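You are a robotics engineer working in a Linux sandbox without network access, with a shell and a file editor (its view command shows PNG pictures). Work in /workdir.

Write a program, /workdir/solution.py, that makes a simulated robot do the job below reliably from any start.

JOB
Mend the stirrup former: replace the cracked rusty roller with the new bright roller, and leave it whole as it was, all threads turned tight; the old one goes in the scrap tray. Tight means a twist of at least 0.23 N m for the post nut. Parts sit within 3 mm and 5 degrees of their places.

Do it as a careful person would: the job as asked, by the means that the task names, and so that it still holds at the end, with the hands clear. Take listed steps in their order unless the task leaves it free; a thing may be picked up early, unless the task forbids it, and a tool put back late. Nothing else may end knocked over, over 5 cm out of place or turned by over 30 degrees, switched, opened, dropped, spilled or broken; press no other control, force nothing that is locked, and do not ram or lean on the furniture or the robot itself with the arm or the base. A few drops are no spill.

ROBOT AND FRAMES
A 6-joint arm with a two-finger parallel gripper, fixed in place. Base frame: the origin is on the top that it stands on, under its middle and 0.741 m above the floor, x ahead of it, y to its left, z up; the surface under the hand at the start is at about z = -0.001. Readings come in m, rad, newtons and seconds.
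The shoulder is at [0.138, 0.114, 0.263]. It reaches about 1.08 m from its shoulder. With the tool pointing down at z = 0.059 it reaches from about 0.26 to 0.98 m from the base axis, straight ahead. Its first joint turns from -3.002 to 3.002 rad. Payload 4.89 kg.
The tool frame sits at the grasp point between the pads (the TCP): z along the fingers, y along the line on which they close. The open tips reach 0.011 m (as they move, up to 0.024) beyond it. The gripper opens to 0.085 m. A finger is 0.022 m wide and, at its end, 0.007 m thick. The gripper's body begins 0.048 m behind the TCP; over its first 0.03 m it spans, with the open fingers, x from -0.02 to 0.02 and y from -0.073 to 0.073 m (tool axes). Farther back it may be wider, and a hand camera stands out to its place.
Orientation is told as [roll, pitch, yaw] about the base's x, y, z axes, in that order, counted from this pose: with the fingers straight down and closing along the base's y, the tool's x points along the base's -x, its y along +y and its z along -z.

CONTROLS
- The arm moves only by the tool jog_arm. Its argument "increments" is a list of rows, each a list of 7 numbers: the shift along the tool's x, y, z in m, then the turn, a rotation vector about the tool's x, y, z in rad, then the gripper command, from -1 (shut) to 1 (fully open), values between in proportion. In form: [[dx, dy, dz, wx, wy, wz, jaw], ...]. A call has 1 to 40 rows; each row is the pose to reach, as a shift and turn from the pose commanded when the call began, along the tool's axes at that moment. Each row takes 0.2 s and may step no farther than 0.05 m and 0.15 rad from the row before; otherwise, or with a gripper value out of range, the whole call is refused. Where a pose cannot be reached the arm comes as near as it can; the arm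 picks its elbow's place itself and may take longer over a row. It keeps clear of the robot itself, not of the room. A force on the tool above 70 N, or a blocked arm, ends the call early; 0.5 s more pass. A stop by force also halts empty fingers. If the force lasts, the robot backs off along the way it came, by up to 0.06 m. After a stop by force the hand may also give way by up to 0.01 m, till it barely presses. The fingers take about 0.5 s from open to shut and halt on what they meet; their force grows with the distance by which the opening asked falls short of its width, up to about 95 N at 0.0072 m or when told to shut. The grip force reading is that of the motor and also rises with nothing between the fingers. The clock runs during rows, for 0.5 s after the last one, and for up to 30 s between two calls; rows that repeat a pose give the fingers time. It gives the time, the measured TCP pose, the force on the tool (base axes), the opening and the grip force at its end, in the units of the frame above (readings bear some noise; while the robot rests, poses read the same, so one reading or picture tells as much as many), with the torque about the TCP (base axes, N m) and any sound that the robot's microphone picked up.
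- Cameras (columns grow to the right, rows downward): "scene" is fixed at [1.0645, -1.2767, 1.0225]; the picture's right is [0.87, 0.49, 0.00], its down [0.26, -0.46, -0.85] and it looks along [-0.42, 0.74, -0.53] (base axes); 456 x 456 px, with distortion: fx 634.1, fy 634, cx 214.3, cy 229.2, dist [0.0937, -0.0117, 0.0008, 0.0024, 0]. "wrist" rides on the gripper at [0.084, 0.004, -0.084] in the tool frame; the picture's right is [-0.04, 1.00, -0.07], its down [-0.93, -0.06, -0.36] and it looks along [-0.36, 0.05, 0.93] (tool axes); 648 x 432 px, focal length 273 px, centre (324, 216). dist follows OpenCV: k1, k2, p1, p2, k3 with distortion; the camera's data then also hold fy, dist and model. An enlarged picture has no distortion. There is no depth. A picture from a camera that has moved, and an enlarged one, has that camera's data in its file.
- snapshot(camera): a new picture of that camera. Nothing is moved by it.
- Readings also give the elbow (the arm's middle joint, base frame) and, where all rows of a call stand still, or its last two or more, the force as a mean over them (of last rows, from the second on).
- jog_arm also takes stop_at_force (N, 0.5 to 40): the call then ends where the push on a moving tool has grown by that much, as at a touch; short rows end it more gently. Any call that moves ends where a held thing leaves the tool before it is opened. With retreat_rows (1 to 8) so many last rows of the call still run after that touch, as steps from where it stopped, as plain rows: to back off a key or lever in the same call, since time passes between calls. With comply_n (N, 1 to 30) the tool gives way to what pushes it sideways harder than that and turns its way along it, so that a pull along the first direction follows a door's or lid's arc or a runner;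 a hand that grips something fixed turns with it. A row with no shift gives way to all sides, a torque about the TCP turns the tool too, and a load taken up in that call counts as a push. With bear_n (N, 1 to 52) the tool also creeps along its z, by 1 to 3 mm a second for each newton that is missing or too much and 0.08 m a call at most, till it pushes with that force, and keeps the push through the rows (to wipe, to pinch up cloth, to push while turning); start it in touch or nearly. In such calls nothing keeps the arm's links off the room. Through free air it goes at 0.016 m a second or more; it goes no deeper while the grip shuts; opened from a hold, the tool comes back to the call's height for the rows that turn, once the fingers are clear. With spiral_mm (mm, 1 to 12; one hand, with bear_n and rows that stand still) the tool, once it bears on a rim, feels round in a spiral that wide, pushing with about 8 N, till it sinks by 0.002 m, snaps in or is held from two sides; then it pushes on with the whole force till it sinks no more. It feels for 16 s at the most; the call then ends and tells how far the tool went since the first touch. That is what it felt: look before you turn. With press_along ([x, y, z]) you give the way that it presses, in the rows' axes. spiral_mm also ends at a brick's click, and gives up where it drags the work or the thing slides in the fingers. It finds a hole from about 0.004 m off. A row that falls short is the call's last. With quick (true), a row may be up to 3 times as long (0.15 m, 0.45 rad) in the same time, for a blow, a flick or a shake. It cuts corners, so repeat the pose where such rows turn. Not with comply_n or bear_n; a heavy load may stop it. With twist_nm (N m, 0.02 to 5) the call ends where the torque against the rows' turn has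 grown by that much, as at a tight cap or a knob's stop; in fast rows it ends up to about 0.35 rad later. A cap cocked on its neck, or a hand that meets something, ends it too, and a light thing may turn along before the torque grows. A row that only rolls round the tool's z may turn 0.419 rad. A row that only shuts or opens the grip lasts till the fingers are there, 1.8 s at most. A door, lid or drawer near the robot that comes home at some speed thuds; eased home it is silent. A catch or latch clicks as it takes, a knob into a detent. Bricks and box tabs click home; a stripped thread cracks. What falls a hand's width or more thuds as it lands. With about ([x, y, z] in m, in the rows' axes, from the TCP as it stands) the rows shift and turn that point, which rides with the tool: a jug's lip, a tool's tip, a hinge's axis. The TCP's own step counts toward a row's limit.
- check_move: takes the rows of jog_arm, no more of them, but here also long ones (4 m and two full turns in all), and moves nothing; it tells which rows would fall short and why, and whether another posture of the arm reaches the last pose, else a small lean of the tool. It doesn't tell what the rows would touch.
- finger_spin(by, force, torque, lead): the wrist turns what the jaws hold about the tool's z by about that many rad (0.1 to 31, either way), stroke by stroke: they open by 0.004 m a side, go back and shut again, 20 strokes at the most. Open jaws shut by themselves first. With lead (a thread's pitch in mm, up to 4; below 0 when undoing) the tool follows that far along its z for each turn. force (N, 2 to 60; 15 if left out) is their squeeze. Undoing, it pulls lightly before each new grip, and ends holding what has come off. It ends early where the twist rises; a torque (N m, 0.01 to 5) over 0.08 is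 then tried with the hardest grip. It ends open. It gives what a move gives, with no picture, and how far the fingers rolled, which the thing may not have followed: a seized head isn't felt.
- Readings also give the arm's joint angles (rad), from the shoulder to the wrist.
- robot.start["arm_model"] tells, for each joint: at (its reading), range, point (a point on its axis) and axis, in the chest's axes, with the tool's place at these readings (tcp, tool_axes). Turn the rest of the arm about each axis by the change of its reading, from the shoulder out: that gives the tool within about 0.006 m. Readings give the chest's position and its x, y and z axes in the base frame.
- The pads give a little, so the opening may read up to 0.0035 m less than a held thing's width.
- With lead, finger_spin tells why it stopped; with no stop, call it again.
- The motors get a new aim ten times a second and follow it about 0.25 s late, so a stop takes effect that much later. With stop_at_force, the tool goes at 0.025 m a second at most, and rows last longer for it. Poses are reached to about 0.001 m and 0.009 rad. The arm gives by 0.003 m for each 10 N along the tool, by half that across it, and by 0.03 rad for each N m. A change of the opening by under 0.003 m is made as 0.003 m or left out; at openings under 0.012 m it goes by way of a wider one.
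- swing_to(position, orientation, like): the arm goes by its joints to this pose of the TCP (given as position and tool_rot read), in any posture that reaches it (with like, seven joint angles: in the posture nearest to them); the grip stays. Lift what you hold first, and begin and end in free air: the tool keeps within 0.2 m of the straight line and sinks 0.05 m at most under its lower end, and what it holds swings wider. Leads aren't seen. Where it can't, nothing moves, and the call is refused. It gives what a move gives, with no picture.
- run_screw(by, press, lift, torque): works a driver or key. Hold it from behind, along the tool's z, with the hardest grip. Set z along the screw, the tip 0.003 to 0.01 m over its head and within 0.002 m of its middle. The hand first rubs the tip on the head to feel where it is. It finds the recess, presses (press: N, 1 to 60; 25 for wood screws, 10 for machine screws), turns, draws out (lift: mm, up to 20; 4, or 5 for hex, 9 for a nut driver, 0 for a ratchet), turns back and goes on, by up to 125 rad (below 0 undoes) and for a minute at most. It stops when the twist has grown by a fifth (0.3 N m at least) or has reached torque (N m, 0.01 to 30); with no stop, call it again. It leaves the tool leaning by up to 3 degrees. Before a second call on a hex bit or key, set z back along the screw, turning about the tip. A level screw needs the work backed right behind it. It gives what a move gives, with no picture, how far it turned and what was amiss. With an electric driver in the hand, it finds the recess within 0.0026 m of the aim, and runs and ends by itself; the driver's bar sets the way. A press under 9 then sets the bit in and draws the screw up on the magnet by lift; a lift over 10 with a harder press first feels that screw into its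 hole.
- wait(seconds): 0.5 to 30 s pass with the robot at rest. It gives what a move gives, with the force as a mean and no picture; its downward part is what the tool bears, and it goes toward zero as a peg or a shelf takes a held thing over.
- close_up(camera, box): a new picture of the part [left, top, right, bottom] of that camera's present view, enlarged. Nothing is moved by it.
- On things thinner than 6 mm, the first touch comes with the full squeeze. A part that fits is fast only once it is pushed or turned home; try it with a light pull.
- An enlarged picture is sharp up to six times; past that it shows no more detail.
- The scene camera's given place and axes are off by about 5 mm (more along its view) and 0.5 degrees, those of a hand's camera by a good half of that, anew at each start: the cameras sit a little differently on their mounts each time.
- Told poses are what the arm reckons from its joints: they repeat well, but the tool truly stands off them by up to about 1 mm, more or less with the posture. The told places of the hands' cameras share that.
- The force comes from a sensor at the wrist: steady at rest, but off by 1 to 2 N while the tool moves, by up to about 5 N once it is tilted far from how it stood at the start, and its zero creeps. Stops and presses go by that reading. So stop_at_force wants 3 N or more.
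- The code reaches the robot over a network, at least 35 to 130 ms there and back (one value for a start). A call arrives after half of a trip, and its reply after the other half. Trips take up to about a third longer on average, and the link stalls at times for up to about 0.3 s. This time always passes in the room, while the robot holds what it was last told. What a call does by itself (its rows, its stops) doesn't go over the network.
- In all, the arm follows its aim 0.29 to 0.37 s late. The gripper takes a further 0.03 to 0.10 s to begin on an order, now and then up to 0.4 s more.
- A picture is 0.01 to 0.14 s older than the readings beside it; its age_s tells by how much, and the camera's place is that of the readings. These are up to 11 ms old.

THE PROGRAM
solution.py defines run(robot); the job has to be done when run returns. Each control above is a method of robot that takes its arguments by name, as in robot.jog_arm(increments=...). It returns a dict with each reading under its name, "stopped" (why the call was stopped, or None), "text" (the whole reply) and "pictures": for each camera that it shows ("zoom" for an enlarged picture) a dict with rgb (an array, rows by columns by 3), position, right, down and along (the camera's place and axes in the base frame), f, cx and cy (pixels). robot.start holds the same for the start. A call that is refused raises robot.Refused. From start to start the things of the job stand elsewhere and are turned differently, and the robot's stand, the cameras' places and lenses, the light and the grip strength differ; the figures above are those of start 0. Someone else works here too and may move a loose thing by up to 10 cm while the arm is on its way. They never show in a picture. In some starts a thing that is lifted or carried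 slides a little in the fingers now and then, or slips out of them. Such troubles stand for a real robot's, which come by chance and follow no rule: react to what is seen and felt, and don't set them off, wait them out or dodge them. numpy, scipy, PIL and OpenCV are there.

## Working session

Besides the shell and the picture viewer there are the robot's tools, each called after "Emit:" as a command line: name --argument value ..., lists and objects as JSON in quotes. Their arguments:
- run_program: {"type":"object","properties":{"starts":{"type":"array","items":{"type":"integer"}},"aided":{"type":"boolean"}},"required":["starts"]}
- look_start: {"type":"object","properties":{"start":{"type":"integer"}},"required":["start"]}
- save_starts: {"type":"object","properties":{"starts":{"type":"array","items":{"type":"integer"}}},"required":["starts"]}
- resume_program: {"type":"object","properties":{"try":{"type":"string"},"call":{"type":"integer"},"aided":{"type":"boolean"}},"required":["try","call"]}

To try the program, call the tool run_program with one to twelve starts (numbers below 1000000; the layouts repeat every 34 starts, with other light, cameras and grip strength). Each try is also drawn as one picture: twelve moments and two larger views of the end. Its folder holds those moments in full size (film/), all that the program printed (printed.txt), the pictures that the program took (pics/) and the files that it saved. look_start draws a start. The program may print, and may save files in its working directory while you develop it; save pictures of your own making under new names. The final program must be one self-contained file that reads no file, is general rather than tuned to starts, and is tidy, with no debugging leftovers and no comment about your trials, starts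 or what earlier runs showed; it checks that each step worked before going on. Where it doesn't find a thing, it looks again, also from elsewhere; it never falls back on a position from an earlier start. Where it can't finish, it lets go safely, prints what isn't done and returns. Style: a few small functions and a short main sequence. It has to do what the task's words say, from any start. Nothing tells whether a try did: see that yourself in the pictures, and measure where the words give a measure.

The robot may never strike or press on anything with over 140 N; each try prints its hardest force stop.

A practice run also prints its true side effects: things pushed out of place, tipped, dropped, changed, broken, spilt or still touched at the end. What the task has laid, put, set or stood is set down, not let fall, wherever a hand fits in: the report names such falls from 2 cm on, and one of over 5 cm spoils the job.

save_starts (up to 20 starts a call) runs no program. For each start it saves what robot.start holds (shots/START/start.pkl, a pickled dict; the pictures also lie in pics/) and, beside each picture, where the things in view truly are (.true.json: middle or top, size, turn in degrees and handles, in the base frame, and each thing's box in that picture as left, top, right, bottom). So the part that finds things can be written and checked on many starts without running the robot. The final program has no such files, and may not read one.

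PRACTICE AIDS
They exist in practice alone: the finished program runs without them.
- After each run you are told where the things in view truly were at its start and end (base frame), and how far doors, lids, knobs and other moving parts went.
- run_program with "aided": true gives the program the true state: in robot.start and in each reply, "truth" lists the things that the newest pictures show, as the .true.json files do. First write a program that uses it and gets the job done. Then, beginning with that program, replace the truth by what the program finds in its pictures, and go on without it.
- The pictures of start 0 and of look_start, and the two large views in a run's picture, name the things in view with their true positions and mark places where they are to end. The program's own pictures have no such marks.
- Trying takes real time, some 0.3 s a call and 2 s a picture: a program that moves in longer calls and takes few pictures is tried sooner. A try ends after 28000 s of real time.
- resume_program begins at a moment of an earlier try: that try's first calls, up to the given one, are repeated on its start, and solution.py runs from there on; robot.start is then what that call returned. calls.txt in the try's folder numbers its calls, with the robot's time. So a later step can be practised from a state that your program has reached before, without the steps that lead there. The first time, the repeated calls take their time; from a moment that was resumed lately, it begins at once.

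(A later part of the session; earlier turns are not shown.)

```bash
            if score < SEEN:
                raise Setback("the spanner's jaw was not seen")
            twist = wrap(way - heading(axes @ JAW_AXES[:, 0]))
            offset = turn(twist) @ (place + axes @ JAW_SEAT - hand.at)
            seated = self.nut.place + 0.0012 * Z - offset
            hand.move(seated - back * forward + rise * Z, hand.pose[3] + twist, step=0.01)
        hand.feel(seated + 0.002 * forward, force=8)
        if (seated - hand.at) @ forward < 0.004:
            start = hand.pose.copy()
            hand.follow([np.r_[self.post + turn(angle) @ (start[:3] - self.post), start[3] + angle, 0]
                         for angle in np.linspace(0, swing, 21)[1:]], stop_at_force=35)
            forward = turn(hand.pose[3] - start[3]) @ forward
        hand.move(hand.pose[:3] - back * forward, step=0.005)

    def return_spanner(self, place, axes):
        self.take(self.spanner)
        self.put(self.spanner, place, axes)
        self.let_go()
        self.confirm(self.spanner, place, 0.02)

    # ------------------------------------------------------------ the steps

    def park(self, part):
        self.take(part)
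        place = self.free_spot(part)
        self.put(part, place)
        self.let_go()
        self.confirm(part, place, 0.02)

    def scrap(self):
        if not self.hand.load:
            self.locate(self.tray)
        self.take(self.old)
        place = self.over(self.tray.place, 0.004 + self.old.half)
        self.put(self.old, place)
        self.let_go()
        self.confirm(self.old, place, 0.03)

    def fit_on(self, part, seat):
        self.take(part)
        self.put(part, self.over(self.post, seat))
        self.let_go()
        self.confirm(part, self.over(self.post, seat), 0.002)

    def screw_on(self):
        self.take(self.nut)
        self.put(self.nut, self.over(self.post, NUT_START))
        self.hand.load = None
        reason = self.spin(1, 0.4)
        self.hand.opening, self.nut.place = 0.031, self.over(self.post, NUT_SEAT)
        if "rose to the torque" not in reason:
            raise Setback("the nut did not come tight")
        self.confirm(self.nut, self.over(self.post, NUT_SEAT), 0.002)


def run(robot):
    job = Job(robot)
    steps = [("find the former", job.find_former),
             ("measure the post", job.calibrate),
             ("find the tray and the new roller", job.survey),
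             ("take off the nut", lambda: job.park(job.nut)),
             ("take off the collar", lambda: job.park(job.collar)),
             ("put the old roller in the tray", job.scrap),
             ("fit the new roller", lambda: job.fit_on(job.new, ROLLER_SEAT)),
             ("fit the collar", lambda: job.fit_on(job.collar, COLLAR_SEAT)),
             ("screw the nut on tight", job.screw_on)]
    try:
        while steps:
            job.persist(steps[0][1])
            steps.pop(0)
        print("The former is mended.")
    except (Setback, robot.Refused) as reason:
        print(f"Gave up ({reason}). Not done: {'; '.join(name for name, _ in steps)}.")
        if job.hand.load:
            job.set_aside()
    job.get_clear()
    job.travel(job.hand.pose, 0.22)
E
cat > dev/wrap.py <<'E'


# ---- development logging ----
import pickle as _pk, time as _time, builtins as _b
_LOG = open('log.txt', 'w'); _DATA = []; TRUTH = {}
np.set_printoptions(precision=2, suppress=True, linewidth=200)
def log(*a): _b.print(*a, file=_LOG, flush=True)
def print(*a): log('PRINT', *a); _b.print(*a)
_NAMES = {'nut':'post nut','collar':'brass collar','rusty roller':'cracked rusty roller','bright roller':'bright roller','scrap tray':'scrap tray','spanner':'combination spanner'}
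def _err(thing, place, axes):
    t = TRUTH.get(_NAMES.get(thing.name))
    if not t: return 'at %s tilt %.1f' % (place*1e3, np.degrees(tilt(axes)))
    c = np.array(t['centre']) + (0.02*turn(np.radians(t['yaw']))[:,0] if thing.name=='spanner' else 0)
    return 'err %s tilt %.1f (true %s)' % ((place-c)*1e3, np.degrees(tilt(axes)), t['tilt'])
_fit = fit; _S = []
def fit(*a):
    r = _fit(*a); _S.append(r[2]); return r
_glimpse = Thing.glimpse
def _g(self, view, middles, half):
    _S.clear(); t=_time.process_time(); r = _glimpse(self, view, middles, half)
    if _DATA: _DATA[-1].update(thing=self.name, middles=middles, half=half, mount=_JOB[0].hand.mount.copy(), post=_JOB[0].post.copy())
    w = None if r is None else view.warmth(r[0] + np.c_[circle(0.74*self.radius), np.full(36, np.copysign(self.half, r[1][2,2]))] @ r[1].T)
    log('  GLIMPSE', self.name, 'half', half, np.sort(_S)[::-1][:5], 'none' if r is None else _err(self, *r)+' warm %.2f'%w, '%.1fs'%(_time.process_time()-t)); return r
Thing.glimpse = _g
_JOB = []
def _trace(name):
    f = getattr(Job, name)
    def g(self, *a, **k):
        _JOB[:] = [self]; _S.clear()
        if name not in ('examine',): log('>', name, *[getattr(x, 'name', x) for x in a[:1]])
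        r = f(self, *a, **k)
        if name == 'examine': log('  EXAMINE', a[0].name, r, 'score %.2f' % _S[-1], _err(a[0], a[0].place, a[0].axes))
        if name == 'find_former': log('  FORMER', np.array(_S), self.post*1e3)
        if name == 'gauge_height': log('  CAL', self.hand.mount*1e3, _err(self.nut, self.nut.place, self.nut.axes), 'post', self.post*1e3)
        if name == 'held_pose': log('  HELD', a[0].name, r[0] @ self.hand.axes*1e3, 'tilt %.1f' % np.degrees(tilt(r[1])))
        if name == 'put': log('  PUT', a[0].name)
        return r
    setattr(Job, name, g)
for _n in 'find_former calibrate gauge_height examine search survey straddle held_pose set_aside put unscrew use_spanner return_spanner park scrap fit_on screw_on'.split():
    if hasattr(Job, _n): _trace(_n)
class _Spy:
    def __init__(s, robot):
        s._r, s.start, s.Refused, s.n, s.last = robot, robot.start, robot.Refused, 0, robot.start
        for t in robot.start.get('truth', []): TRUTH[t['name']] = t
    def __getattr__(s, name):
        def call(**kw):
            r = getattr(s._r, name)(**kw); s.n += 1
            k = {a: (b if a != 'increments' else '%d rows %s' % (len(b), np.round(b[-1], 4).tolist())) for a, b in kw.items()}
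            for t in r.get('truth', []): TRUTH[t['name']] = t
            if 'position' in r: s.last = r
            if name in ('snapshot', 'close_up'):
                for cam, p in r['pictures'].items():
                    p = dict(p); p['png'] = cv2.imencode('.png', p.pop('rgb'))[1]
                    _DATA.append(dict(tag=str(s.n), cam=cam, pic=p, truth=dict(TRUTH), pos=s.last['position'], rot=s.last['tool_rot'], width=s.last['width']))
                log(s.n, name, k, r.get('position'))
            else:
                log(s.n, name, *k.values(), '-> t', r.get('time_s'), 'p', r.get('position'), 'r', r.get('tool_rot'), 'F', r.get('ft_force'), 'T', r.get('torque'), 'w', r.get('width'), 'g', r.get('finger_force'), (r.get('stopped') or '')[:200])
                known = ('time_s','position','tool_rot','ft_force','torque','width','finger_force','joint angles','elbow','chest','joints allow','truth','mean force','stopped')
                for l in r['text'].split('\n'):
                    if not l.startswith(known): log('     |', l[:300])
            return r
        return call
_run = run
def run(robot):
    try: _run(_Spy(robot))
    finally: _pk.dump(_DATA, open('data.pkl', 'wb'))
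E
python3 dev/build.py main wrap; python3 -c "
import ast;ast.parse(open('solution.py').read())
import sys; sys.path.insert(0,'dev'); import main; print([len(x) for x in (main.FORMER,main.TRAY,main.ROLLER,main.COLLAR,main.NUT,main.JAW,main.SPANNER)])"; wc -l dev/main.py
```

```text
[230, 168, 504, 288, 150, 98, 282]
771 dev/main.py
```

Emit:
run_program --starts '[0,8]' --aided true

```text
start 0: the program ran to its end; ended at 754 s after 349 calls; force stops 0; side effects: none; picture: runs/014_start0/film.png
truly, at the start (base frame, m): bright roller middle [0.32, -0.12, 0.015], turned -118.0 degrees; brass collar middle [0.345, 0.083, 0.059], turned -40.0 degrees; post nut middle [0.345, 0.083, 0.069], turned -40.0 degrees; cracked rusty roller middle [0.345, 0.083, 0.036], turned -40.0 degrees; mend tray top [0.542, -0.163, 0.003], turned -45.0 degrees; scrap tray middle [0.542, -0.163, 0.016], turned -45.0 degrees; combination spanner middle [0.622, -0.035, 0.018], turned -49.0 degrees; leaflet middle [0.678, 0.123, 0.132], turned -42.0 degrees
truly, at the end (base frame, m): bright roller middle [0.345, 0.083, 0.036], turned -118.0 degrees; brass collar middle [0.345, 0.083, 0.059], turned -40.0 degrees; post nut middle [0.383, -0.122, 0.003], turned 81.0 degrees; cracked rusty roller middle [0.543, -0.161, 0.019], turned -40.0 degrees; mend tray top [0.542, -0.163, 0.003], turned -45.0 degrees; scrap tray middle [0.542, -0.163, 0.016], turned -45.0 degrees; combination spanner middle [0.622, -0.035, 0.018], turned -49.0 degrees; stirrup former lever middle [0.29, 0.158, 0.018], turned to 0.0 degrees (shut 0.0, open 100.0); leaflet middle [0.678, 0.123, 0.132], turned -42.0 degrees
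truly, parts that move: stirrup former lever turns from 0 (shut) to 100 (open) degrees: 0 at the start, 0 to 0 on the way, 0 at the end
Setback: the nut was not square in the fingers.
Setback: the nut was not square in the fingers.
Setback: the nut was not square in the fingers.
Setback: the nut was not square in the fingers.
Setback: the nut was not square in the fingers.
Setback: the nut was not square in the fingers.
Setback: the nut was not square in the fingers.
Setback: the nut was not square in the fingers.
Setback: the nut was not square in the fingers.
Gave up (the nut was not square in the fingers). Not done: screw the nut on tight.

start 8: the program crashed; ended at 902 s after 527 calls; force stops 3, the hardest at 70 N; side effects: mend spanner is still touched; picture: runs/014_start8/film.png
truly, at the start (base frame, m): bright roller middle [0.403, -0.288, 0.013], turned 131.0 degrees; brass collar middle [0.343, -0.076, 0.057], turned -49.0 degrees; post nut middle [0.343, -0.076, 0.067], turned -49.0 degrees; cracked rusty roller middle [0.343, -0.076, 0.034], turned -49.0 degrees; mend tray top [0.528, -0.339, 0.001], turned -49.0 degrees; leaflet middle [0.675, -0.014, 0.13], turned -37.0 degrees; combination spanner middle [0.587, -0.234, 0.016], turned -48.0 degrees; stirrup former lever middle [0.3, 0.008, 0.016], turned to 0.0 degrees (shut 0.0, open 100.0); scrap tray middle [0.528, -0.339, 0.014], turned -49.0 degrees
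truly, at the end (base frame, m): bright roller middle [0.403, -0.288, 0.013], turned 131.0 degrees; brass collar middle [0.343, -0.075, 0.057], turned -60.0 degrees; post nut middle [0.343, -0.076, 0.067], turned -11.0 degrees; cracked rusty roller middle [0.343, -0.076, 0.034], turned -49.0 degrees; mend tray top [0.528, -0.339, 0.001], turned -49.0 degrees; combination spanner middle [0.275, -0.167, 0.08], turned -139.0 degrees; stirrup former lever middle [0.3, 0.008, 0.016], turned to 0.0 degrees (shut 0.0, open 100.0); scrap tray middle [0.528, -0.339, 0.014], turned -49.0 degrees; leaflet middle [0.668, -0.022, 0.13], turned -35.0 degrees
truly, parts that move: stirrup former lever turns from 0 (shut) to 100 (open) degrees: 0 at the start, 0 to 0 on the way, 0 at the end
was not found.
Gave up (the nut was not found). Not done: take off the nut; take off the collar; put the old roller in the tray; fit the new roller; fit the collar; screw the nut on tight.
Traceback (most recent call last):
  File "solution.py", line 763, in run
    job.persist(steps[0][1])
    ~~~~~~~~~~~^^^^^^^^^^^^^
  File "solution.py", line 429, in persist
    return step(*arguments)
  File "solution.py", line 755, in <lambda>
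    ("take off the nut", lambda: job.park(job.nut)),
                                 ~~~~~~~~^^^^^^^^^
  File "solution.py", line 802, in g
    r = f(self, *a, **k)
  File "solution.py", line 718, in park
    self.take(part)
    ~~~~~~~~~^^^^^^
  File "solution.py", line 595, in take
    self.locate(thing)
    ~~~~~~~~~~~^^^^^^^
  File "solution.py", line 531, in locate
    self.search(thing)
    ~~~~~~~~~~~^^^^^^^
  File "solution.py", line 802, in g
    r = f(self, *a, **k)
  File "solution.py", line 527, in search
    raise Setback(f"the {thing.name} was not found")
<run_path>.Setback: the nut was not found

During handling of the above exception, another exception occurred:

Traceback (most recent call last):
  File "solution.py", line 836, in run
    try: _run(_Spy(robot))
         ~~~~^^^^^^^^^^^^^
  File "solution.py", line 769, in run
    job.set_aside()
    ~~~~~~~~~~~~~^^
  File "solution.py", line 802, in g
    r = f(self, *a, **k)
  File "solution.py", line 624, in set_aside
    hand.feel(self.over(spot, 0.01), 0.002)
    ~~~~~~~~~^^^^^^^^^^^^^^^^^^^^^^^^^^^^^^
  File "solution.py", line 367, in feel
    return bool(self.follow(self.line(place, None, self.pose[4], step), stop_at_force=force))
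                ~~~~~~~~~~~^^^^^^^^^^^^^^^^^^^^^^^^^^^^^^^^^^^^^^^^^^^^^^^^^^^^^^^^^^^^^^^^^
  File "solution.py", line 347, in follow
    reason = self.note(self.robot.jog_arm(increments=rows, **options), part[-1])
                       ~~~~~~~~~~~~~~~~~~^^^^^^^^^^^^^^^^^^^^^^^^^^^^
  File "solution.py", line 818, in call
    r = getattr(s._r, name)(**kw); s.n += 1
Refused: row 1 steps farther than a row can; nothing moved
```

```bash
cd /workdir; grep -v -E '^[0-9]+ (jog_arm|close_up|snapshot)|^     \|' runs/014_start0/log.txt | cut -c1-170 | head -120
```

```text
> find_former
  FORMER [0.68 0.26 0.68] [344.6   80.63   2.21]
> calibrate
> gauge_height [ 0.07  0.36 -0.93]
  CAL [ 1.93 -1.65  2.24 -0.56 -0.57  0.22] err [-0.19 -0.    0.  ] tilt 0.0 (true 0) post [344.81  83.    -0.91]
> survey
> search scrap tray
  GLIMPSE scrap tray half 0.1 [0.69 0.67 0.63] err [-2.09 -0.25 -2.22] tilt 2.9 (true 0) warm 0.02 0.3s
  GLIMPSE scrap tray half 0.025 [0.63 0.61 0.52] err [ -2.18   5.72 -14.84] tilt 2.7 (true 0) warm 0.09 0.2s
  EXAMINE scrap tray True score 0.60 err [ 0.34 -0.35  0.09] tilt 2.5 (true 0)
  GLIMPSE scrap tray half 0.025 [0.61 0.42 0.4 ] err [-0.3   2.28 -5.44] tilt 1.2 (true 0) warm -0.05 0.3s
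  EXAMINE scrap tray True score 0.56 err [-0.05  1.39 -0.55] tilt 1.5 (true 0)
> search bright roller
  GLIMPSE bright roller half 0.1 [0.58 0.51 0.5  0.47 0.44] err [142.97   3.6   75.79] tilt 86.9 (true 0) warm 0.04 1.3s
  GLIMPSE bright roller half 0.025 [0.5  0.5  0.48] none 0.4s
  EXAMINE bright roller False score 0.50 err [142.97   3.6   75.79] tilt 0.0 (true 0)
  GLIMPSE bright roller half 0.1 [0.67 0.67 0.67 0.67 0.66] err [ 1.26  1.84 -8.24] tilt 9.1 (true 0) warm 0.04 1.5s
  GLIMPSE bright roller half 0.025 [0.63 0.62 0.4 ] err [-1.22 -0.99  1.41] tilt 0.3 (true 0) warm 0.07 0.5s
  EXAMINE bright roller True score 0.58 err [-1.51 -0.07 -0.39] tilt 0.3 (true 0)
  GLIMPSE bright roller half 0.025 [0.62 0.35 0.25] err [-0.95 -0.44  0.79] tilt 0.1 (true 0) warm 0.03 0.4s
  EXAMINE bright roller True score 0.54 err [-0.99  0.2  -0.01] tilt 0.2 (true 0)
> park nut
  GLIMPSE nut half 0.025 [0.7  0.43 0.43] err [-0.1  -1.15  1.3 ] tilt 0.3 (true 0) warm 0.01 0.2s
  EXAMINE nut True score 0.48 err [-0.1  -0.1   0.22] tilt 0.3 (true 0)
> unscrew
> straddle nut
63 finger_spin -31 25 1.5 -1.5 -> t 138.6 p [0.345, 0.0833, 0.0933] r [0.011, -0.014, 2.445] F [-0.2, 0.1, 0.3] T [-0.02, -0.05, 0.0] w 0.0255 g 0.0 
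64 finger_spin -31 25 1.5 -1.5 -> t 200.8 p [0.3455, 0.083, 0.0963] r [0.01, -0.009, 2.45] F [0.4, -0.1, -0.4] T [0.02, 0.07, 0.0] w 0.0255 g 0.5 
65 finger_spin -31 25 1.5 -1.5 -> t 259.9 p [0.3457, 0.0827, 0.1037] r [0.01, -0.005, 2.454] F [-0.2, -0.4, -0.4] T [0.06, -0.03, 0.0] w 0.0168 g 94.8 it has come off its
> put nut
> held_pose nut
  GLIMPSE nut half 0.008 [0.53 0.46 0.42] err [ 7.56 -5.93 -2.89] tilt 89.3 (true 0) warm 0.19 0.2s
  HELD nut [-4.91 -8.57 23.26] tilt 89.3
> set_aside
PRINT Setback: the nut was not square in the fingers.
> park nut
  GLIMPSE nut half 0.025 [0.58 0.42 0.25] err [-0.3  -0.21  1.23] tilt 1.3 (true 0) warm 0.04 0.2s
  EXAMINE nut True score 0.56 err [-0.29  0.01  0.9 ] tilt 1.3 (true 0)
> straddle nut
> put nut
> held_pose nut
  GLIMPSE nut half 0.008 [0.51 0.43 0.35] err [ 7.15 -2.71  3.6 ] tilt 90.0 (true 1) warm 0.16 0.2s
  HELD nut [-0.52 -6.07 18.6 ] tilt 90.0
> set_aside
PRINT Setback: the nut was not square in the fingers.
> park nut
  GLIMPSE nut half 0.025 [0.6  0.48 0.38] err [-0.59 -1.14  2.44] tilt 1.4 (true 0) warm 0.04 0.2s
  EXAMINE nut True score 0.50 err [-0.73  0.2  -0.18] tilt 1.6 (true 0)
> straddle nut
> put nut
> held_pose nut
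  GLIMPSE nut half 0.008 [0.61 0.42 0.35] err [ 13.21  -3.74 -10.93] tilt 89.7 (true 0) warm 0.14 0.2s
  HELD nut [-8.96 -9.92 33.01] tilt 89.7
> set_aside
PRINT Setback: the nut was not square in the fingers.
> park nut
  GLIMPSE nut half 0.025 [0.58 0.47 0.3 ] err [-0.57 -0.7   1.22] tilt 1.9 (true 0) warm 0.04 0.2s
  EXAMINE nut True score 0.52 err [-0.68  0.29 -0.68] tilt 1.9 (true 0)
> straddle nut
> put nut
> held_pose nut
  GLIMPSE nut half 0.008 [0.5  0.43 0.42] err [ 1.9  -3.86 12.35] tilt 89.8 (true 0) warm 0.15 0.2s
  HELD nut [ 4.71 -5.06  8.66] tilt 89.8
> set_aside
PRINT Setback: the nut was not square in the fingers.
> park nut
  GLIMPSE nut half 0.025 [0.59 0.44 0.27] err [-0.01 -0.86  1.72] tilt 1.7 (true 0) warm 0.04 0.2s
  EXAMINE nut True score 0.53 err [-0.11  0.08 -0.11] tilt 1.8 (true 0)
> straddle nut
> put nut
> held_pose nut
  GLIMPSE nut half 0.008 [0.42 0.39 0.3 ] err [-0.21 -0.83 -0.41] tilt 1.3 (true 0) warm 0.09 0.2s
  HELD nut [ 0.58 -0.57 21.51] tilt 1.3
  PUT nut
  GLIMPSE nut half 0.025 [0.58 0.46 0.34] err [-0.3  -1.23  2.6 ] tilt 1.4 (true 0) warm 0.04 0.2s
  EXAMINE nut True score 0.53 err [-0.45  0.07 -0.34] tilt 0.8 (true 0)
> park collar
  GLIMPSE collar half 0.025 [0.6  0.53 0.5 ] err [-0.33 -0.11  0.15] tilt 0.4 (true 0) warm 0.58 0.3s
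  EXAMINE collar True score 0.55 err [-0.28 -0.14  0.25] tilt 0.3 (true 0)
> straddle collar
> put collar
> held_pose collar
  GLIMPSE collar half 0.008 [0.63 0.34 0.32] err [-0.47  0.33 -0.95] tilt 0.3 (true 0) warm 0.57 0.3s
  HELD collar [-0.53  0.2  20.85] tilt 0.3
  PUT collar
  GLIMPSE collar half 0.025 [0.67 0.34 0.28] err [-0.02  0.57 -0.45] tilt 0.6 (true 0) warm 0.56 0.3s
  EXAMINE collar True score 0.66 err [-0.07  0.79 -0.88] tilt 0.4 (true 0)
> scrap
  GLIMPSE scrap tray half 0.025 [0.61 0.41 0.38] err [-0.38  2.49 -5.59] tilt 1.1 (true 0) warm -0.05 0.2s
  EXAMINE scrap tray True score 0.56 err [-0.23  1.58 -0.92] tilt 1.5 (true 0)
  GLIMPSE rusty roller half 0.025 [0.57 0.37 0.23] err [-0.24 -0.29  0.63] tilt 0.2 (true 0) warm 0.26 0.4s
  EXAMINE rusty roller True score 0.53 err [-0.23 -0.14  0.25] tilt 0.2 (true 0)
> straddle rusty roller
> put rusty roller
> held_pose rusty roller
  GLIMPSE rusty roller half 0.008 [0.59 0.14 0.14] err [-0.3  -0.16 -0.9 ] tilt 0.1 (true 0) warm 0.29 0.4s
  HELD rusty roller [-0.06 -0.05 18.5 ] tilt 0.1
  PUT rusty roller
  GLIMPSE rusty roller half 0.025 [0.63 0.38 0.27] err [-0.6  -0.91  0.51] tilt 0.3 (true 0) warm 0.29 0.4s
  EXAMINE rusty roller True score 0.60 err [-0.59 -0.49 -0.02] tilt 0.2 (true 0)
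> fit_on bright roller
  GLIMPSE bright roller half 0.025 [0.63 0.36 0.24] err [-1.1  -0.52  0.85] tilt 0.1 (true 0) warm 0.04 0.4s
  EXAMINE bright roller True score 0.59 err [-1.08 -0.17  0.41] tilt 0.2 (true 0)
> straddle bright roller
> put bright roller
> held_pose bright roller
  GLIMPSE bright roller half 0.008 [0.64 0.08 0.08] err [-0.64  0.29 -0.28] tilt 0.1 (true 0) warm 0.05 0.4s
  HELD bright roller [-0.83 -0.01 18.78] tilt 0.1
  PUT bright roller
  GLIMPSE bright roller half 0.025 [0.62 0.39 0.37] err [-0.13 -0.66  1.28] tilt 0.0 (true 0) warm 0.01 0.4s
  EXAMINE bright roller True score 0.57 err [-0.22 -0.2   0.49] tilt 0.1 (true 0)
> fit_on collar
  GLIMPSE collar half 0.025 [0.67 0.33 0.31] err [-0.2   0.51 -0.3 ] tilt 0.4 (true 0) warm 0.56 0.3s
  EXAMINE collar True score 0.66 err [-0.21  0.6  -0.41] tilt 0.3 (true 0)
> straddle collar
> put collar
> held_pose collar
  GLIMPSE collar half 0.008 [0.41 0.22 0.22] none 0.3s
  HELD collar [-0.   -0.   20.12] tilt 0.3
  PUT collar
```

```bash
cd /workdir; awk '/> use_spanner/{f=1} f' runs/014_start8/log.txt | cut -c1-300 | head -60
```

```text
> use_spanner
215 jog_arm 1 rows [0.0, 0.0, -0.0064, 0.0, 0.0, 0.0, -0.2706] -> t 364.6 p [0.6006, -0.2502, 0.1895] r [0.001, 0.002, 0.721] F [0.2, 0.2, -0.1] T [-0.06, 0.06, -0.02] w 0.0313 g 0.1 
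     | stops so far: 2, the hardest at 70 N
216 jog_arm 3 rows [-0.0008, -0.0913, 0.0001, 0.0, -0.0007, -0.0005, -0.2706] -> t 365.9 p [0.662, -0.318, 0.189] r [0.005, 0.002, 0.721] F [0.2, 0.8, 0.3] T [-0.14, 0.03, -0.01] w 0.0313 g 0.1 
     | stops so far: 2, the hardest at 70 N
217 close_up {'camera': 'wrist', 'box': [114, 0, 648, 355]} None
  GLIMPSE spanner half 0.025 [0.38 0.24 0.22] err [-0.56 -2.81  7.76] tilt 8.6 (true 2) warm 0.10 0.5s
218 jog_arm 3 rows [0.0026, 0.0908, 0.0, 0.0, -0.0004, -0.0002, -0.2706] -> t 367.8 p [0.5996, -0.2522, 0.1893] r [0.0, 0.002, 0.721] F [0.6, 0.2, 0.3] T [-0.04, 0.09, 0.03] w 0.0313 g 0.0 
     | stops so far: 2, the hardest at 70 N
219 jog_arm 1 rows [-0.0001, 0.0, 0.0066, -0.0, -0.0004, -0.0, -0.2706] -> t 368.8 p [0.5997, -0.2524, 0.1826] r [0.003, 0.002, 0.721] F [0.3, 0.4, 0.5] T [-0.11, 0.07, 0.02] w 0.0313 g 0.1 
     | stops so far: 2, the hardest at 70 N
220 close_up {'camera': 'wrist', 'box': [78, 0, 582, 336]} None
  EXAMINE spanner True score 0.35 err [-0.28 -1.55  5.37] tilt 6.2 (true 2)
> straddle spanner
221 jog_arm 11 rows [-0.0012, 0.0009, -0.0, 0.0003, -0.0003, -1.3973, -0.2235] -> t 371.9 p [0.5996, -0.2504, 0.1826] r [-0.006, 0.002, 2.126] F [0.2, 0.5, 0.1] T [-0.09, 0.05, 0.0] w 0.0313 g 0.0 
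     | stops so far: 2, the hardest at 70 N
222 jog_arm 2 rows [0.0, -0.0001, 0.0634, -0.0, -0.0004, 0.0, -0.2235] -> t 373.1 p [0.5997, -0.2506, 0.1188] r [-0.003, -0.001, 2.124] F [0.3, 0.2, 0.9] T [-0.07, 0.07, 0.02] w 0.0313 g 0.0 
     | stops so far: 2, the hardest at 70 N
223 jog_arm 12 rows [0.0, -0.0001, 0.0594, 0.0, 0.0, 0.0, -0.2235] 5 -> t 376.2 p [0.6004, -0.2506, 0.0599] r [-0.003, -0.001, 2.124] F [0.2, 0.3, 0.6] T [-0.07, 0.05, 0.04] w 0.0313 g 0.1 
     | stops so far: 2, the hardest at 70 N
224 jog_arm 9 rows [-0.0001, 0.0, 0.017, 0.0, 0.0, 0.0, -0.2235] 5 -> t 378.7 p [0.6006, -0.25, 0.0434] r [-0.003, 0.0, 2.124] F [0.1, 0.5, 0.6] T [-0.09, 0.03, 0.02] w 0.0313 g 0.0 
     | stops so far: 2, the hardest at 70 N
225 jog_arm 1 rows [0.0, 0.0, 0.0, 0.0, 0.0, 0.0, -1.0] -> t 379.9 p [0.6006, -0.2499, 0.0433] r [-0.003, 0.0, 2.124] F [0.2, 0.7, 0.6] T [-0.13, 0.05, 0.01] w 0.0 g 22.2 
     | stops so far: 2, the hardest at 70 N
PRINT Setback: the spanner was not gripped.
226 jog_arm 1 rows [0.0, 0.0, 0.0, 0.0, 0.0, 0.0, -0.6706] -> t 381.1 p [0.6006, -0.2499, 0.0434] r [-0.003, 0.0, 2.124] F [-0.1, 0.4, 0.7] T [-0.08, 0.01, 0.02] w 0.0141 g 0.1 
     | stops so far: 2, the hardest at 70 N
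227 jog_arm 3 rows [-0.0, 0.0, -0.0762, 0.0, 0.0, 0.0, -0.6706] -> t 382.4 p [0.6001, -0.2502, 0.1191] r [-0.003, 0.0, 2.124] F [0.1, 0.3, -0.3] T [-0.06, 0.04, 0.0] w 0.0141 g 0.0 
     | stops so far: 2, the hardest at 70 N
228 jog_arm 1 rows [0.0, -0.0, -0.0, 0.0, 0.0001, 0.0, -0.6706] -> t 383.4 p [0.6002, -0.2502, 0.1187] r [-0.003, 0.0, 2.124] F [0.2, 0.3, -0.4] T [-0.06, 0.04, 0.0] w 0.0141 g 0.1 
     | stops so far: 2, the hardest at 70 N
> use_spanner
229 jog_arm 3 rows [0.0, 0.0, -0.0701, 0.0, 0.0, 0.0, -0.6706] -> t 384.7 p [0.6001, -0.2502, 0.1894] r [-0.003, 0.0, 2.124] F [0.7, 0.4, -0.4] T [-0.09, 0.12, 0.0] w 0.0141 g 0.0 
     | stops so far: 2, the hardest at 70 N
230 jog_arm 11 rows [0.0915, -0.0154, 0.0, 0.0, 0.0, 1.4014, -0.6706] -> t 387.6 p [0.6614, -0.3205, 0.1891] r [0.004, 0.0, 0.722] F [0.0, 0.7, -0.4] T [-0.13, 0.04, 0.02] w 0.0141 g 0.1 
     | stops so far: 2, the hardest at 70 N
231 close_up {'camera': 'wrist', 'box': [106, 0, 648, 361]} None
  GLIMPSE spanner half 0.025 [0.39 0.23 0.22] err [-0.16  0.43  1.16] tilt 4.3 (true 2) warm 0.10 0.5s
232 jog_arm 3 rows [-0.0015, 0.0942, 0.0, 0.0, 0.0, 0.0, -0.6706] -> t 389.6 p [0.6003, -0.248, 0.189] r [0.0, -0.002, 0.725] F [0.4, 0.3, 0.2] T [-0.05, 0.08, 0.02] w 0.0141 g 0.0 
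     | stops so far: 2, the hardest at 70 N
233 jog_arm 1 rows [0.0001, -0.0001, 0.0066, -0.0, 0.0004, -0.0, -0.6706] -> t 390.5 p [0.6003, -0.2481, 0.1828] r [0.003, 0.0, 0.724] F [0.3, 0.8, 0.0] T [-0.16, 0.05, 0.02] w 0.0141 g 0.0 
     | stops so far: 2, the hardest at 70 N
234 close_up {'camera': 'wrist', 'box': [82, 0, 576, 329]} None
  EXAMINE spanner True score 0.38 err [-0.34  0.61  1.19] tilt 3.4 (true 2)
> straddle spanner
235 jog_arm 11 rows [0.0001, 0.0002, 0.0, 0.0, 0.0, -1.3964, -0.2235] -> t 393.7 p [0.5996, -0.2483, 0.1828] r [-0.002, -0.004, 2.119] F [0.7, 1.0, 0.3] T [-0.19, 0.08, 0.0] w 0.0328 g 0.0 
     | stops so far: 2, the hardest at 70 N
236 jog_arm 2 rows [0.0001, -0.0001, 0.0635, -0.0, 0.0008, 0.0, -0.2235] -> t 394.8 p [0.6, -0.2487, 0.1191] r [-0.002, -0.004, 2.119] F [0.3, 0.6, 0.5] T [-0.13, 0.06, 0.0] w 0.0328 g 0.0 
     | stops so far: 2, the hardest at 70 N
237 jog_arm 13 rows [-0.0, -0.0001, 0.0636, 0.0, 0.0, 0.0, -0.2235] 5 -> t 398.1 p [0.6002, -0.2487, 0.0554] r [-0.002, -0.002, 2.119] F [0.4, 0.8, 0.4] T [-0.16, 0.1, 0.02] w 0.0328 g 0.0 
     | stops so far: 2, the hardest at 70 N
238 jog_arm 9 rows [-0.0001, -0.0, 0.017, 0.0, 0.0, 0.0, -0.2235] 5 -> t 400.7 p [0.6001, -0.2487, 0.0382] r [-0.002, -0.002, 2.119] F [0.6, 0.2, 0.3] T [-0.06, 0.1, 0.02] w 0.0328 g 0.0 
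     | stops so far: 2, the hardest at 70 N
239 jog_arm 1 rows [0.0, 0.0, 0.0, 0.0, 0.0, 0.0, -1.0] -> t 401.8 p [0.6001, -0.2487, 0.0384] r [-0.002, 0.0, 2.119] F [0.5, 0.7, 0.9] T [-0.21, 0.06, 0.02] w 0.0189 g 29.5 
     | stops so far: 2, the hardest at 70 N
240 jog_arm 7 rows [-0.0001, 0.0, -0.0807, 0.0, 0.0, 0.0, -1.0] -> t 403.9 p [0.6002, -0.248, 0.1191] r [-0.002, -0.002, 2.119] F [0.1, 0.6, -1.5] T [-0.13, 0.02, 0.0] w 0.0189 g 29.6 
     | stops so far: 2, the hardest at 70 N
241 jog_arm 29 rows [-0.1969, 0.1822, 0.0002, -0.0015, 0.0005, -2.5016, -1.0] -> t 410.4 p [0.3419, -0.1752, 0.1184] r [0.002, -0.002, -1.66] F [0.7, 0.6, -0.9] T [-0.09, 0.1, 0.0] w 0.0189 g 30.1 
     | stops so far: 2, the hardest at 70 N
242 close_up {'camera': 'wrist', 'box': [198, 0, 474, 184]} None
```

```bash
cd /workdir; sed -i "s/'mean force','stopped')/'mean force','stopped','stops so far')/" dev/wrap.py; awk '/> unscrew/{f=1} f' runs/014_start8/log.txt | grep -v 'stops so far' | grep -E 'GLIMPSE|EXAMINE|PRINT|>[ a-z_]+$|passed|blocked|spin' | cut -c1-260 | head -44; echo; awk '/^241 /{f=1} f' runs/014_start8/log.txt | grep -v 'stops so far' | cut -c1-260 | head -36
```

```text
> unscrew
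> straddle nut
59 finger_spin -31 25 1.5 -1.5 -> t 137.1 p [0.3429, -0.0761, 0.0926] r [-0.004, -0.009, 1.862] F [0.4, 0.4, 0.4] T [-0.11, 0.09, 0.01] w 0.0265 g 0.1 
60 finger_spin -31 25 1.5 -1.5 -> t 148.7 p [0.3425, -0.0764, 0.0963] r [0.014, 0.012, -1.144] F [0.4, 0.7, 0.9] T [-0.01, 0.13, -0.06] w 0.0071 g 29.7 the force on the tool passed its limit at 70 N (the readings are from after the stop); the commanded pose is
> search spanner
  GLIMPSE spanner half 0.1 [0.37 0.34 0.28] err [-153.22  -96.04   69.43] tilt 6.2 (true 2) warm 0.01 0.7s
  GLIMPSE spanner half 0.025 [0.29 0.22 0.15] none 0.6s
  EXAMINE spanner False score 0.22 err [-153.22  -96.04   69.43] tilt 0.0 (true 2)
  GLIMPSE spanner half 0.1 [0.33 0.26 0.23] err [-261.26   10.23   50.96] tilt 21.0 (true 2) warm 0.13 0.7s
  GLIMPSE spanner half 0.025 [0.35 0.35 0.2 ] err [-247.29   -5.1    71.2 ] tilt 15.1 (true 2) warm 0.09 0.5s
  EXAMINE spanner False score 0.13 err [-261.26   10.23   50.96] tilt 0.0 (true 2)
  GLIMPSE spanner half 0.1 [0.36 0.33 0.2 ] err [-149.52  -71.09  -38.29] tilt 8.9 (true 2) warm 0.11 0.7s
  GLIMPSE spanner half 0.025 [0.3  0.27 0.27] none 0.6s
  EXAMINE spanner False score 0.27 err [-149.52  -71.09  -38.29] tilt 0.0 (true 2)
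  GLIMPSE spanner half 0.1 [0.38 0.29 0.25] err [ -2.73  29.81 -59.14] tilt 8.7 (true 2) warm 0.12 0.7s
  GLIMPSE spanner half 0.025 [0.32 0.24 0.23] err [  7.51  11.45 -48.76] tilt 13.9 (true 2) warm 0.10 0.6s
  EXAMINE spanner False score 0.22 err [ -2.73  29.81 -59.14] tilt 0.0 (true 2)
  GLIMPSE spanner half 0.1 [0.3  0.29 0.27] none 0.7s
  GLIMPSE spanner half 0.1 [0.22 0.2  0.2 ] none 0.7s
  GLIMPSE spanner half 0.1 [0.24 0.24 0.21] none 0.7s
  GLIMPSE spanner half 0.1 [0.32 0.29 0.29] err [-278.26  247.07  -17.69] tilt 21.8 (true 2) warm 0.12 0.7s
  GLIMPSE spanner half 0.025 [0.33 0.22 0.16] err [-292.87  242.75   17.85] tilt 0.5 (true 2) warm 0.10 0.5s
  EXAMINE spanner False score 0.24 err [-278.26  247.07  -17.69] tilt 0.0 (true 2)
  GLIMPSE spanner half 0.1 [0.29 0.26 0.23] none 0.7s
  GLIMPSE spanner half 0.1 [0.28 0.26 0.2 ] none 0.7s
  GLIMPSE spanner half 0.1 [0.28 0.25 0.25] none 0.7s
  GLIMPSE spanner half 0.1 [0.3  0.29 0.24] err [-389.97 -277.35  -30.2 ] tilt 10.4 (true 2) warm 0.04 0.7s
  GLIMPSE spanner half 0.025 [0.25 0.23 0.21] none 0.6s
  EXAMINE spanner False score 0.21 err [-389.97 -277.35  -30.2 ] tilt 0.0 (true 2)
  GLIMPSE spanner half 0.1 [0.29 0.29 0.26] none 0.7s
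  GLIMPSE spanner half 0.1 [0.3 0.3 0.3] err [ 58.28 359.14   7.81] tilt 15.3 (true 2) warm 0.04 0.6s
  GLIMPSE spanner half 0.025 [0.19 0.17 0.16] none 0.5s
  EXAMINE spanner False score 0.17 err [ 58.28 359.14   7.81] tilt 0.0 (true 2)
PRINT Setback: the spanner was not found.
> search spanner
  GLIMPSE spanner half 0.1 [0.33 0.32 0.27] err [-144.06  -86.84    2.98] tilt 6.0 (true 2) warm 0.02 0.6s
  GLIMPSE spanner half 0.025 [0.31 0.3  0.27] err [-134.77 -105.24    9.93] tilt 13.2 (true 2) warm 0.08 0.5s
  EXAMINE spanner False score 0.19 err [-144.06  -86.84    2.98] tilt 0.0 (true 2)
  GLIMPSE spanner half 0.1 [0.32 0.24 0.23] err [-258.38   11.81   42.37] tilt 23.5 (true 2) warm 0.13 0.6s
  GLIMPSE spanner half 0.025 [0.36 0.22 0.21] err [-246.44   -6.62   75.88] tilt 14.2 (true 2) warm 0.09 0.5s
  EXAMINE spanner False score 0.24 err [-258.38   11.81   42.37] tilt 0.0 (true 2)
  GLIMPSE spanner half 0.1 [0.37 0.31 0.28] err [-148.35  -68.24  -41.52] tilt 2.7 (true 2) warm 0.10 0.6s
  GLIMPSE spanner half 0.025 [0.29 0.27 0.27] none 0.5s
  EXAMINE spanner False score 0.27 err [-148.35  -68.24  -41.52] tilt 0.0 (true 2)

241 jog_arm 29 rows [-0.1969, 0.1822, 0.0002, -0.0015, 0.0005, -2.5016, -1.0] -> t 410.4 p [0.3419, -0.1752, 0.1184] r [0.002, -0.002, -1.66] F [0.7, 0.6, -0.9] T [-0.09, 0.1, 0.0] w 0.0189 g 30.1 
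242 close_up {'camera': 'wrist', 'box': [198, 0, 474, 184]} None
243 jog_arm 2 rows [-0.0019, 0.0025, 0.0142, 0.0, 0.0004, 0.0052, -1.0] -> t 411.7 p [0.3443, -0.1769, 0.1044] r [0.002, 0.0, -1.667] F [0.3, 0.5, -0.9] T [-0.1, 0.04, 0.02] w 0.0189 g 30.1 
244 close_up {'camera': 'wrist', 'box': [198, 0, 473, 183]} None
245 jog_arm 2 rows [-0.0, 0.0003, 0.0147, 0.0, 0.0, -0.0082, -1.0] -> t 413.0 p [0.3446, -0.177, 0.0901] r [0.002, 0.0, -1.658] F [0.3, 0.6, -0.9] T [-0.12, 0.05, 0.0] w 0.0189 g 30.3 
246 jog_arm 32 rows [0.0307, -0.0087, 0.0, 0.0, 0.0, 0.0, -1.0] 8 -> t 414.8 p [0.3443, -0.1765, 0.0904] r [0.003, -0.008, -1.655] F [-0.2, -0.2, -0.5] T [-0.02, 0.05, 0.05] w 0.0189 g 29.8 stopped in row 6: the force on the tool changed by as much as was aske
247 jog_arm 6 rows [-0.0289, 0.0081, 0.0002, 0.0, 0.008, -0.0, -1.0] -> t 416.9 p [0.3496, -0.2063, 0.0892] r [0.0, 0.007, -1.663] F [0.3, 0.7, -1.3] T [-0.12, 0.05, 0.0] w 0.0189 g 29.4 
> return_spanner [ 0.6  -0.25  0.02]
> put spanner
248 jog_arm 3 rows [0.0, 0.0, -0.029, 0.0, 0.0, 0.0, -1.0] -> t 418.3 p [0.3492, -0.2059, 0.1184] r [0.0, 0.01, -1.663] F [0.5, 0.4, -1.3] T [-0.06, 0.06, 0.01] w 0.0189 g 30.1 
249 jog_arm 29 rows [-0.0206, 0.2534, -0.0002, -0.0039, -0.0013, 2.5011, -1.0] -> t 424.8 p [0.6002, -0.2496, 0.1192] r [-0.006, -0.004, 2.121] F [-0.4, 0.6, -1.3] T [-0.16, -0.06, 0.02] w 0.0189 g 29.7 
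> held_pose spanner
250 close_up {'camera': 'wrist', 'box': [0, 0, 648, 432]} None
  GLIMPSE spanner half 0.008 [0.47 0.03 0.03] err [0.72 0.83 0.16] tilt 2.6 (true 1) warm 0.04 0.5s
  HELD spanner [ 1.65 -1.4  22.05] tilt 2.6
251 jog_arm 1 rows [-0.0017, 0.0014, 0.0, -0.0, 0.0008, 0.0, -1.0] -> t 426.3 p [0.5978, -0.249, 0.1192] r [-0.004, -0.002, 2.121] F [0.4, 0.6, -0.9] T [-0.12, 0.06, 0.02] w 0.0189 g 29.4 
252 jog_arm 19 rows [-0.0001, -0.0002, 0.0756, 0.0, 0.0, 0.0, -1.0] 5 -> t 430.8 p [0.5984, -0.2486, 0.0432] r [-0.004, -0.002, 2.123] F [0.1, 0.5, -0.7] T [-0.11, 0.03, 0.02] w 0.0189 g 30.0 
253 jog_arm 10 rows [-0.0001, -0.0, 0.0099, 0.0, 0.0, 0.0, -1.0] 5 -> t 433.2 p [0.5987, -0.2481, 0.0385] r [-0.003, 0.0, 2.122] F [0.2, 0.3, 0.9] T [-0.15, 0.0, 0.0] w 0.0189 g 29.4 stopped in row 9: the force on the tool changed by as much as was asked; the 
  PUT spanner
254 jog_arm 1 rows [0.0, 0.0, 0.0, 0.0, 0.0, 0.0, -0.2259] -> t 434.4 p [0.5987, -0.2482, 0.0384] r [-0.003, 0.0, 2.122] F [0.0, 0.7, 0.3] T [-0.14, 0.02, 0.01] w 0.0328 g 0.0 
255 jog_arm 6 rows [0.0, 0.0, -0.1507, 0.0, 0.0, 0.0, -0.2259] -> t 436.3 p [0.5974, -0.2482, 0.1889] r [-0.003, 0.0, 2.122] F [0.2, 0.6, -0.2] T [-0.11, 0.03, 0.01] w 0.0328 g 0.1 
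256 jog_arm 11 rows [0.0915, -0.016, -0.0001, 0.0, 0.0, 1.4001, -0.2259] -> t 439.2 p [0.6594, -0.318, 0.1886] r [0.0, -0.003, 0.719] F [0.1, 0.6, 0.3] T [-0.12, 0.03, 0.02] w 0.0328 g 0.1 
257 close_up {'camera': 'wrist', 'box': [112, 0, 648, 357]} None
  GLIMPSE spanner half 0.025 [0.38 0.23 0.19] err [  1.35   4.68 -14.37] tilt 8.0 (true 2) warm 0.08 0.5s
258 jog_arm 3 rows [-0.005, 0.0935, 0.0, -0.0, 0.0006, -0.0006, -0.2259] -> t 441.1 p [0.6015, -0.2443, 0.1884] r [-0.001, -0.003, 0.721] F [0.6, 0.3, 0.1] T [-0.08, 0.09, 0.0] w 0.0328 g 0.0 
259 jog_arm 1 rows [-0.0001, -0.0001, 0.0064, -0.0, 0.0006, -0.0, -0.2259] -> t 442.1 p [0.6016, -0.2447, 0.1826] r [0.0, -0.003, 0.721] F [0.2, 0.6, 0.3] T [-0.11, 0.05, 0.02] w 0.0328 g 0.1 
260 close_up {'camera': 'wrist', 'box': [96, 0, 565, 312]} None
  EXAMINE spanner True score 0.35 err [-0.02 -0.06  0.44] tilt 2.2 (true 2)
PRINT Setback: the nut needed the spanner.
261 jog_arm 1 rows [0.0, 0.0, 0.0, -0.0, 0.0006, -0.0, -0.2259] -> t 443.2 p [0.6017, -0.2448, 0.1826] r [0.0, -0.003, 0.721] F [0.0, 0.6, 0.5] T [-0.1, 0.03, 0.01] w 0.0328 g 0.1 
> park nut
262 jog_arm 1 rows [-0.0, 0.0, -0.0066, 0.0, 0.0, 0.0, -0.2259] -> t 444.1 p [0.6018, -0.2445, 0.1894] r [0.0, -0.003, 0.721] F [0.3, 0.6, 0.2] T [-0.1, 0.06, -0.01] w 0.0328 g 0.0 
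263 jog_arm 5 rows [0.0826, 0.206, -0.0, -0.0, 0.0011, -0.0005, -0.2259] -> t 445.9 p [0.4034, -0.1443, 0.1893] r [-0.004, -0.005, 0.721] F [0.4, 0.0, 0.1] T [-0.04, 0.09, -0.01] w 0.0328 g 0.1 
264 close_up {'camera': 'wrist', 'box': [375, 131, 538, 240]} None
  GLIMPSE nut half 0.025 [0.69 0.5  0.49] err [-0.68 -0.46  2.91] tilt 0.7 (true 0) warm -0.05 0.2s
265 jog_arm 3 rows [0.0012, 0.0915, -0.0, -0.0, 0.001, -0.0002, -0.2259] -> t 447.5 p [0.3422, -0.0768, 0.1893] r [-0.004, -0.003, 0.721] F [0.8, -0.2, -0.1] T [0.0, 0.12, 0.01] w 0.0328 g 0.0 
```

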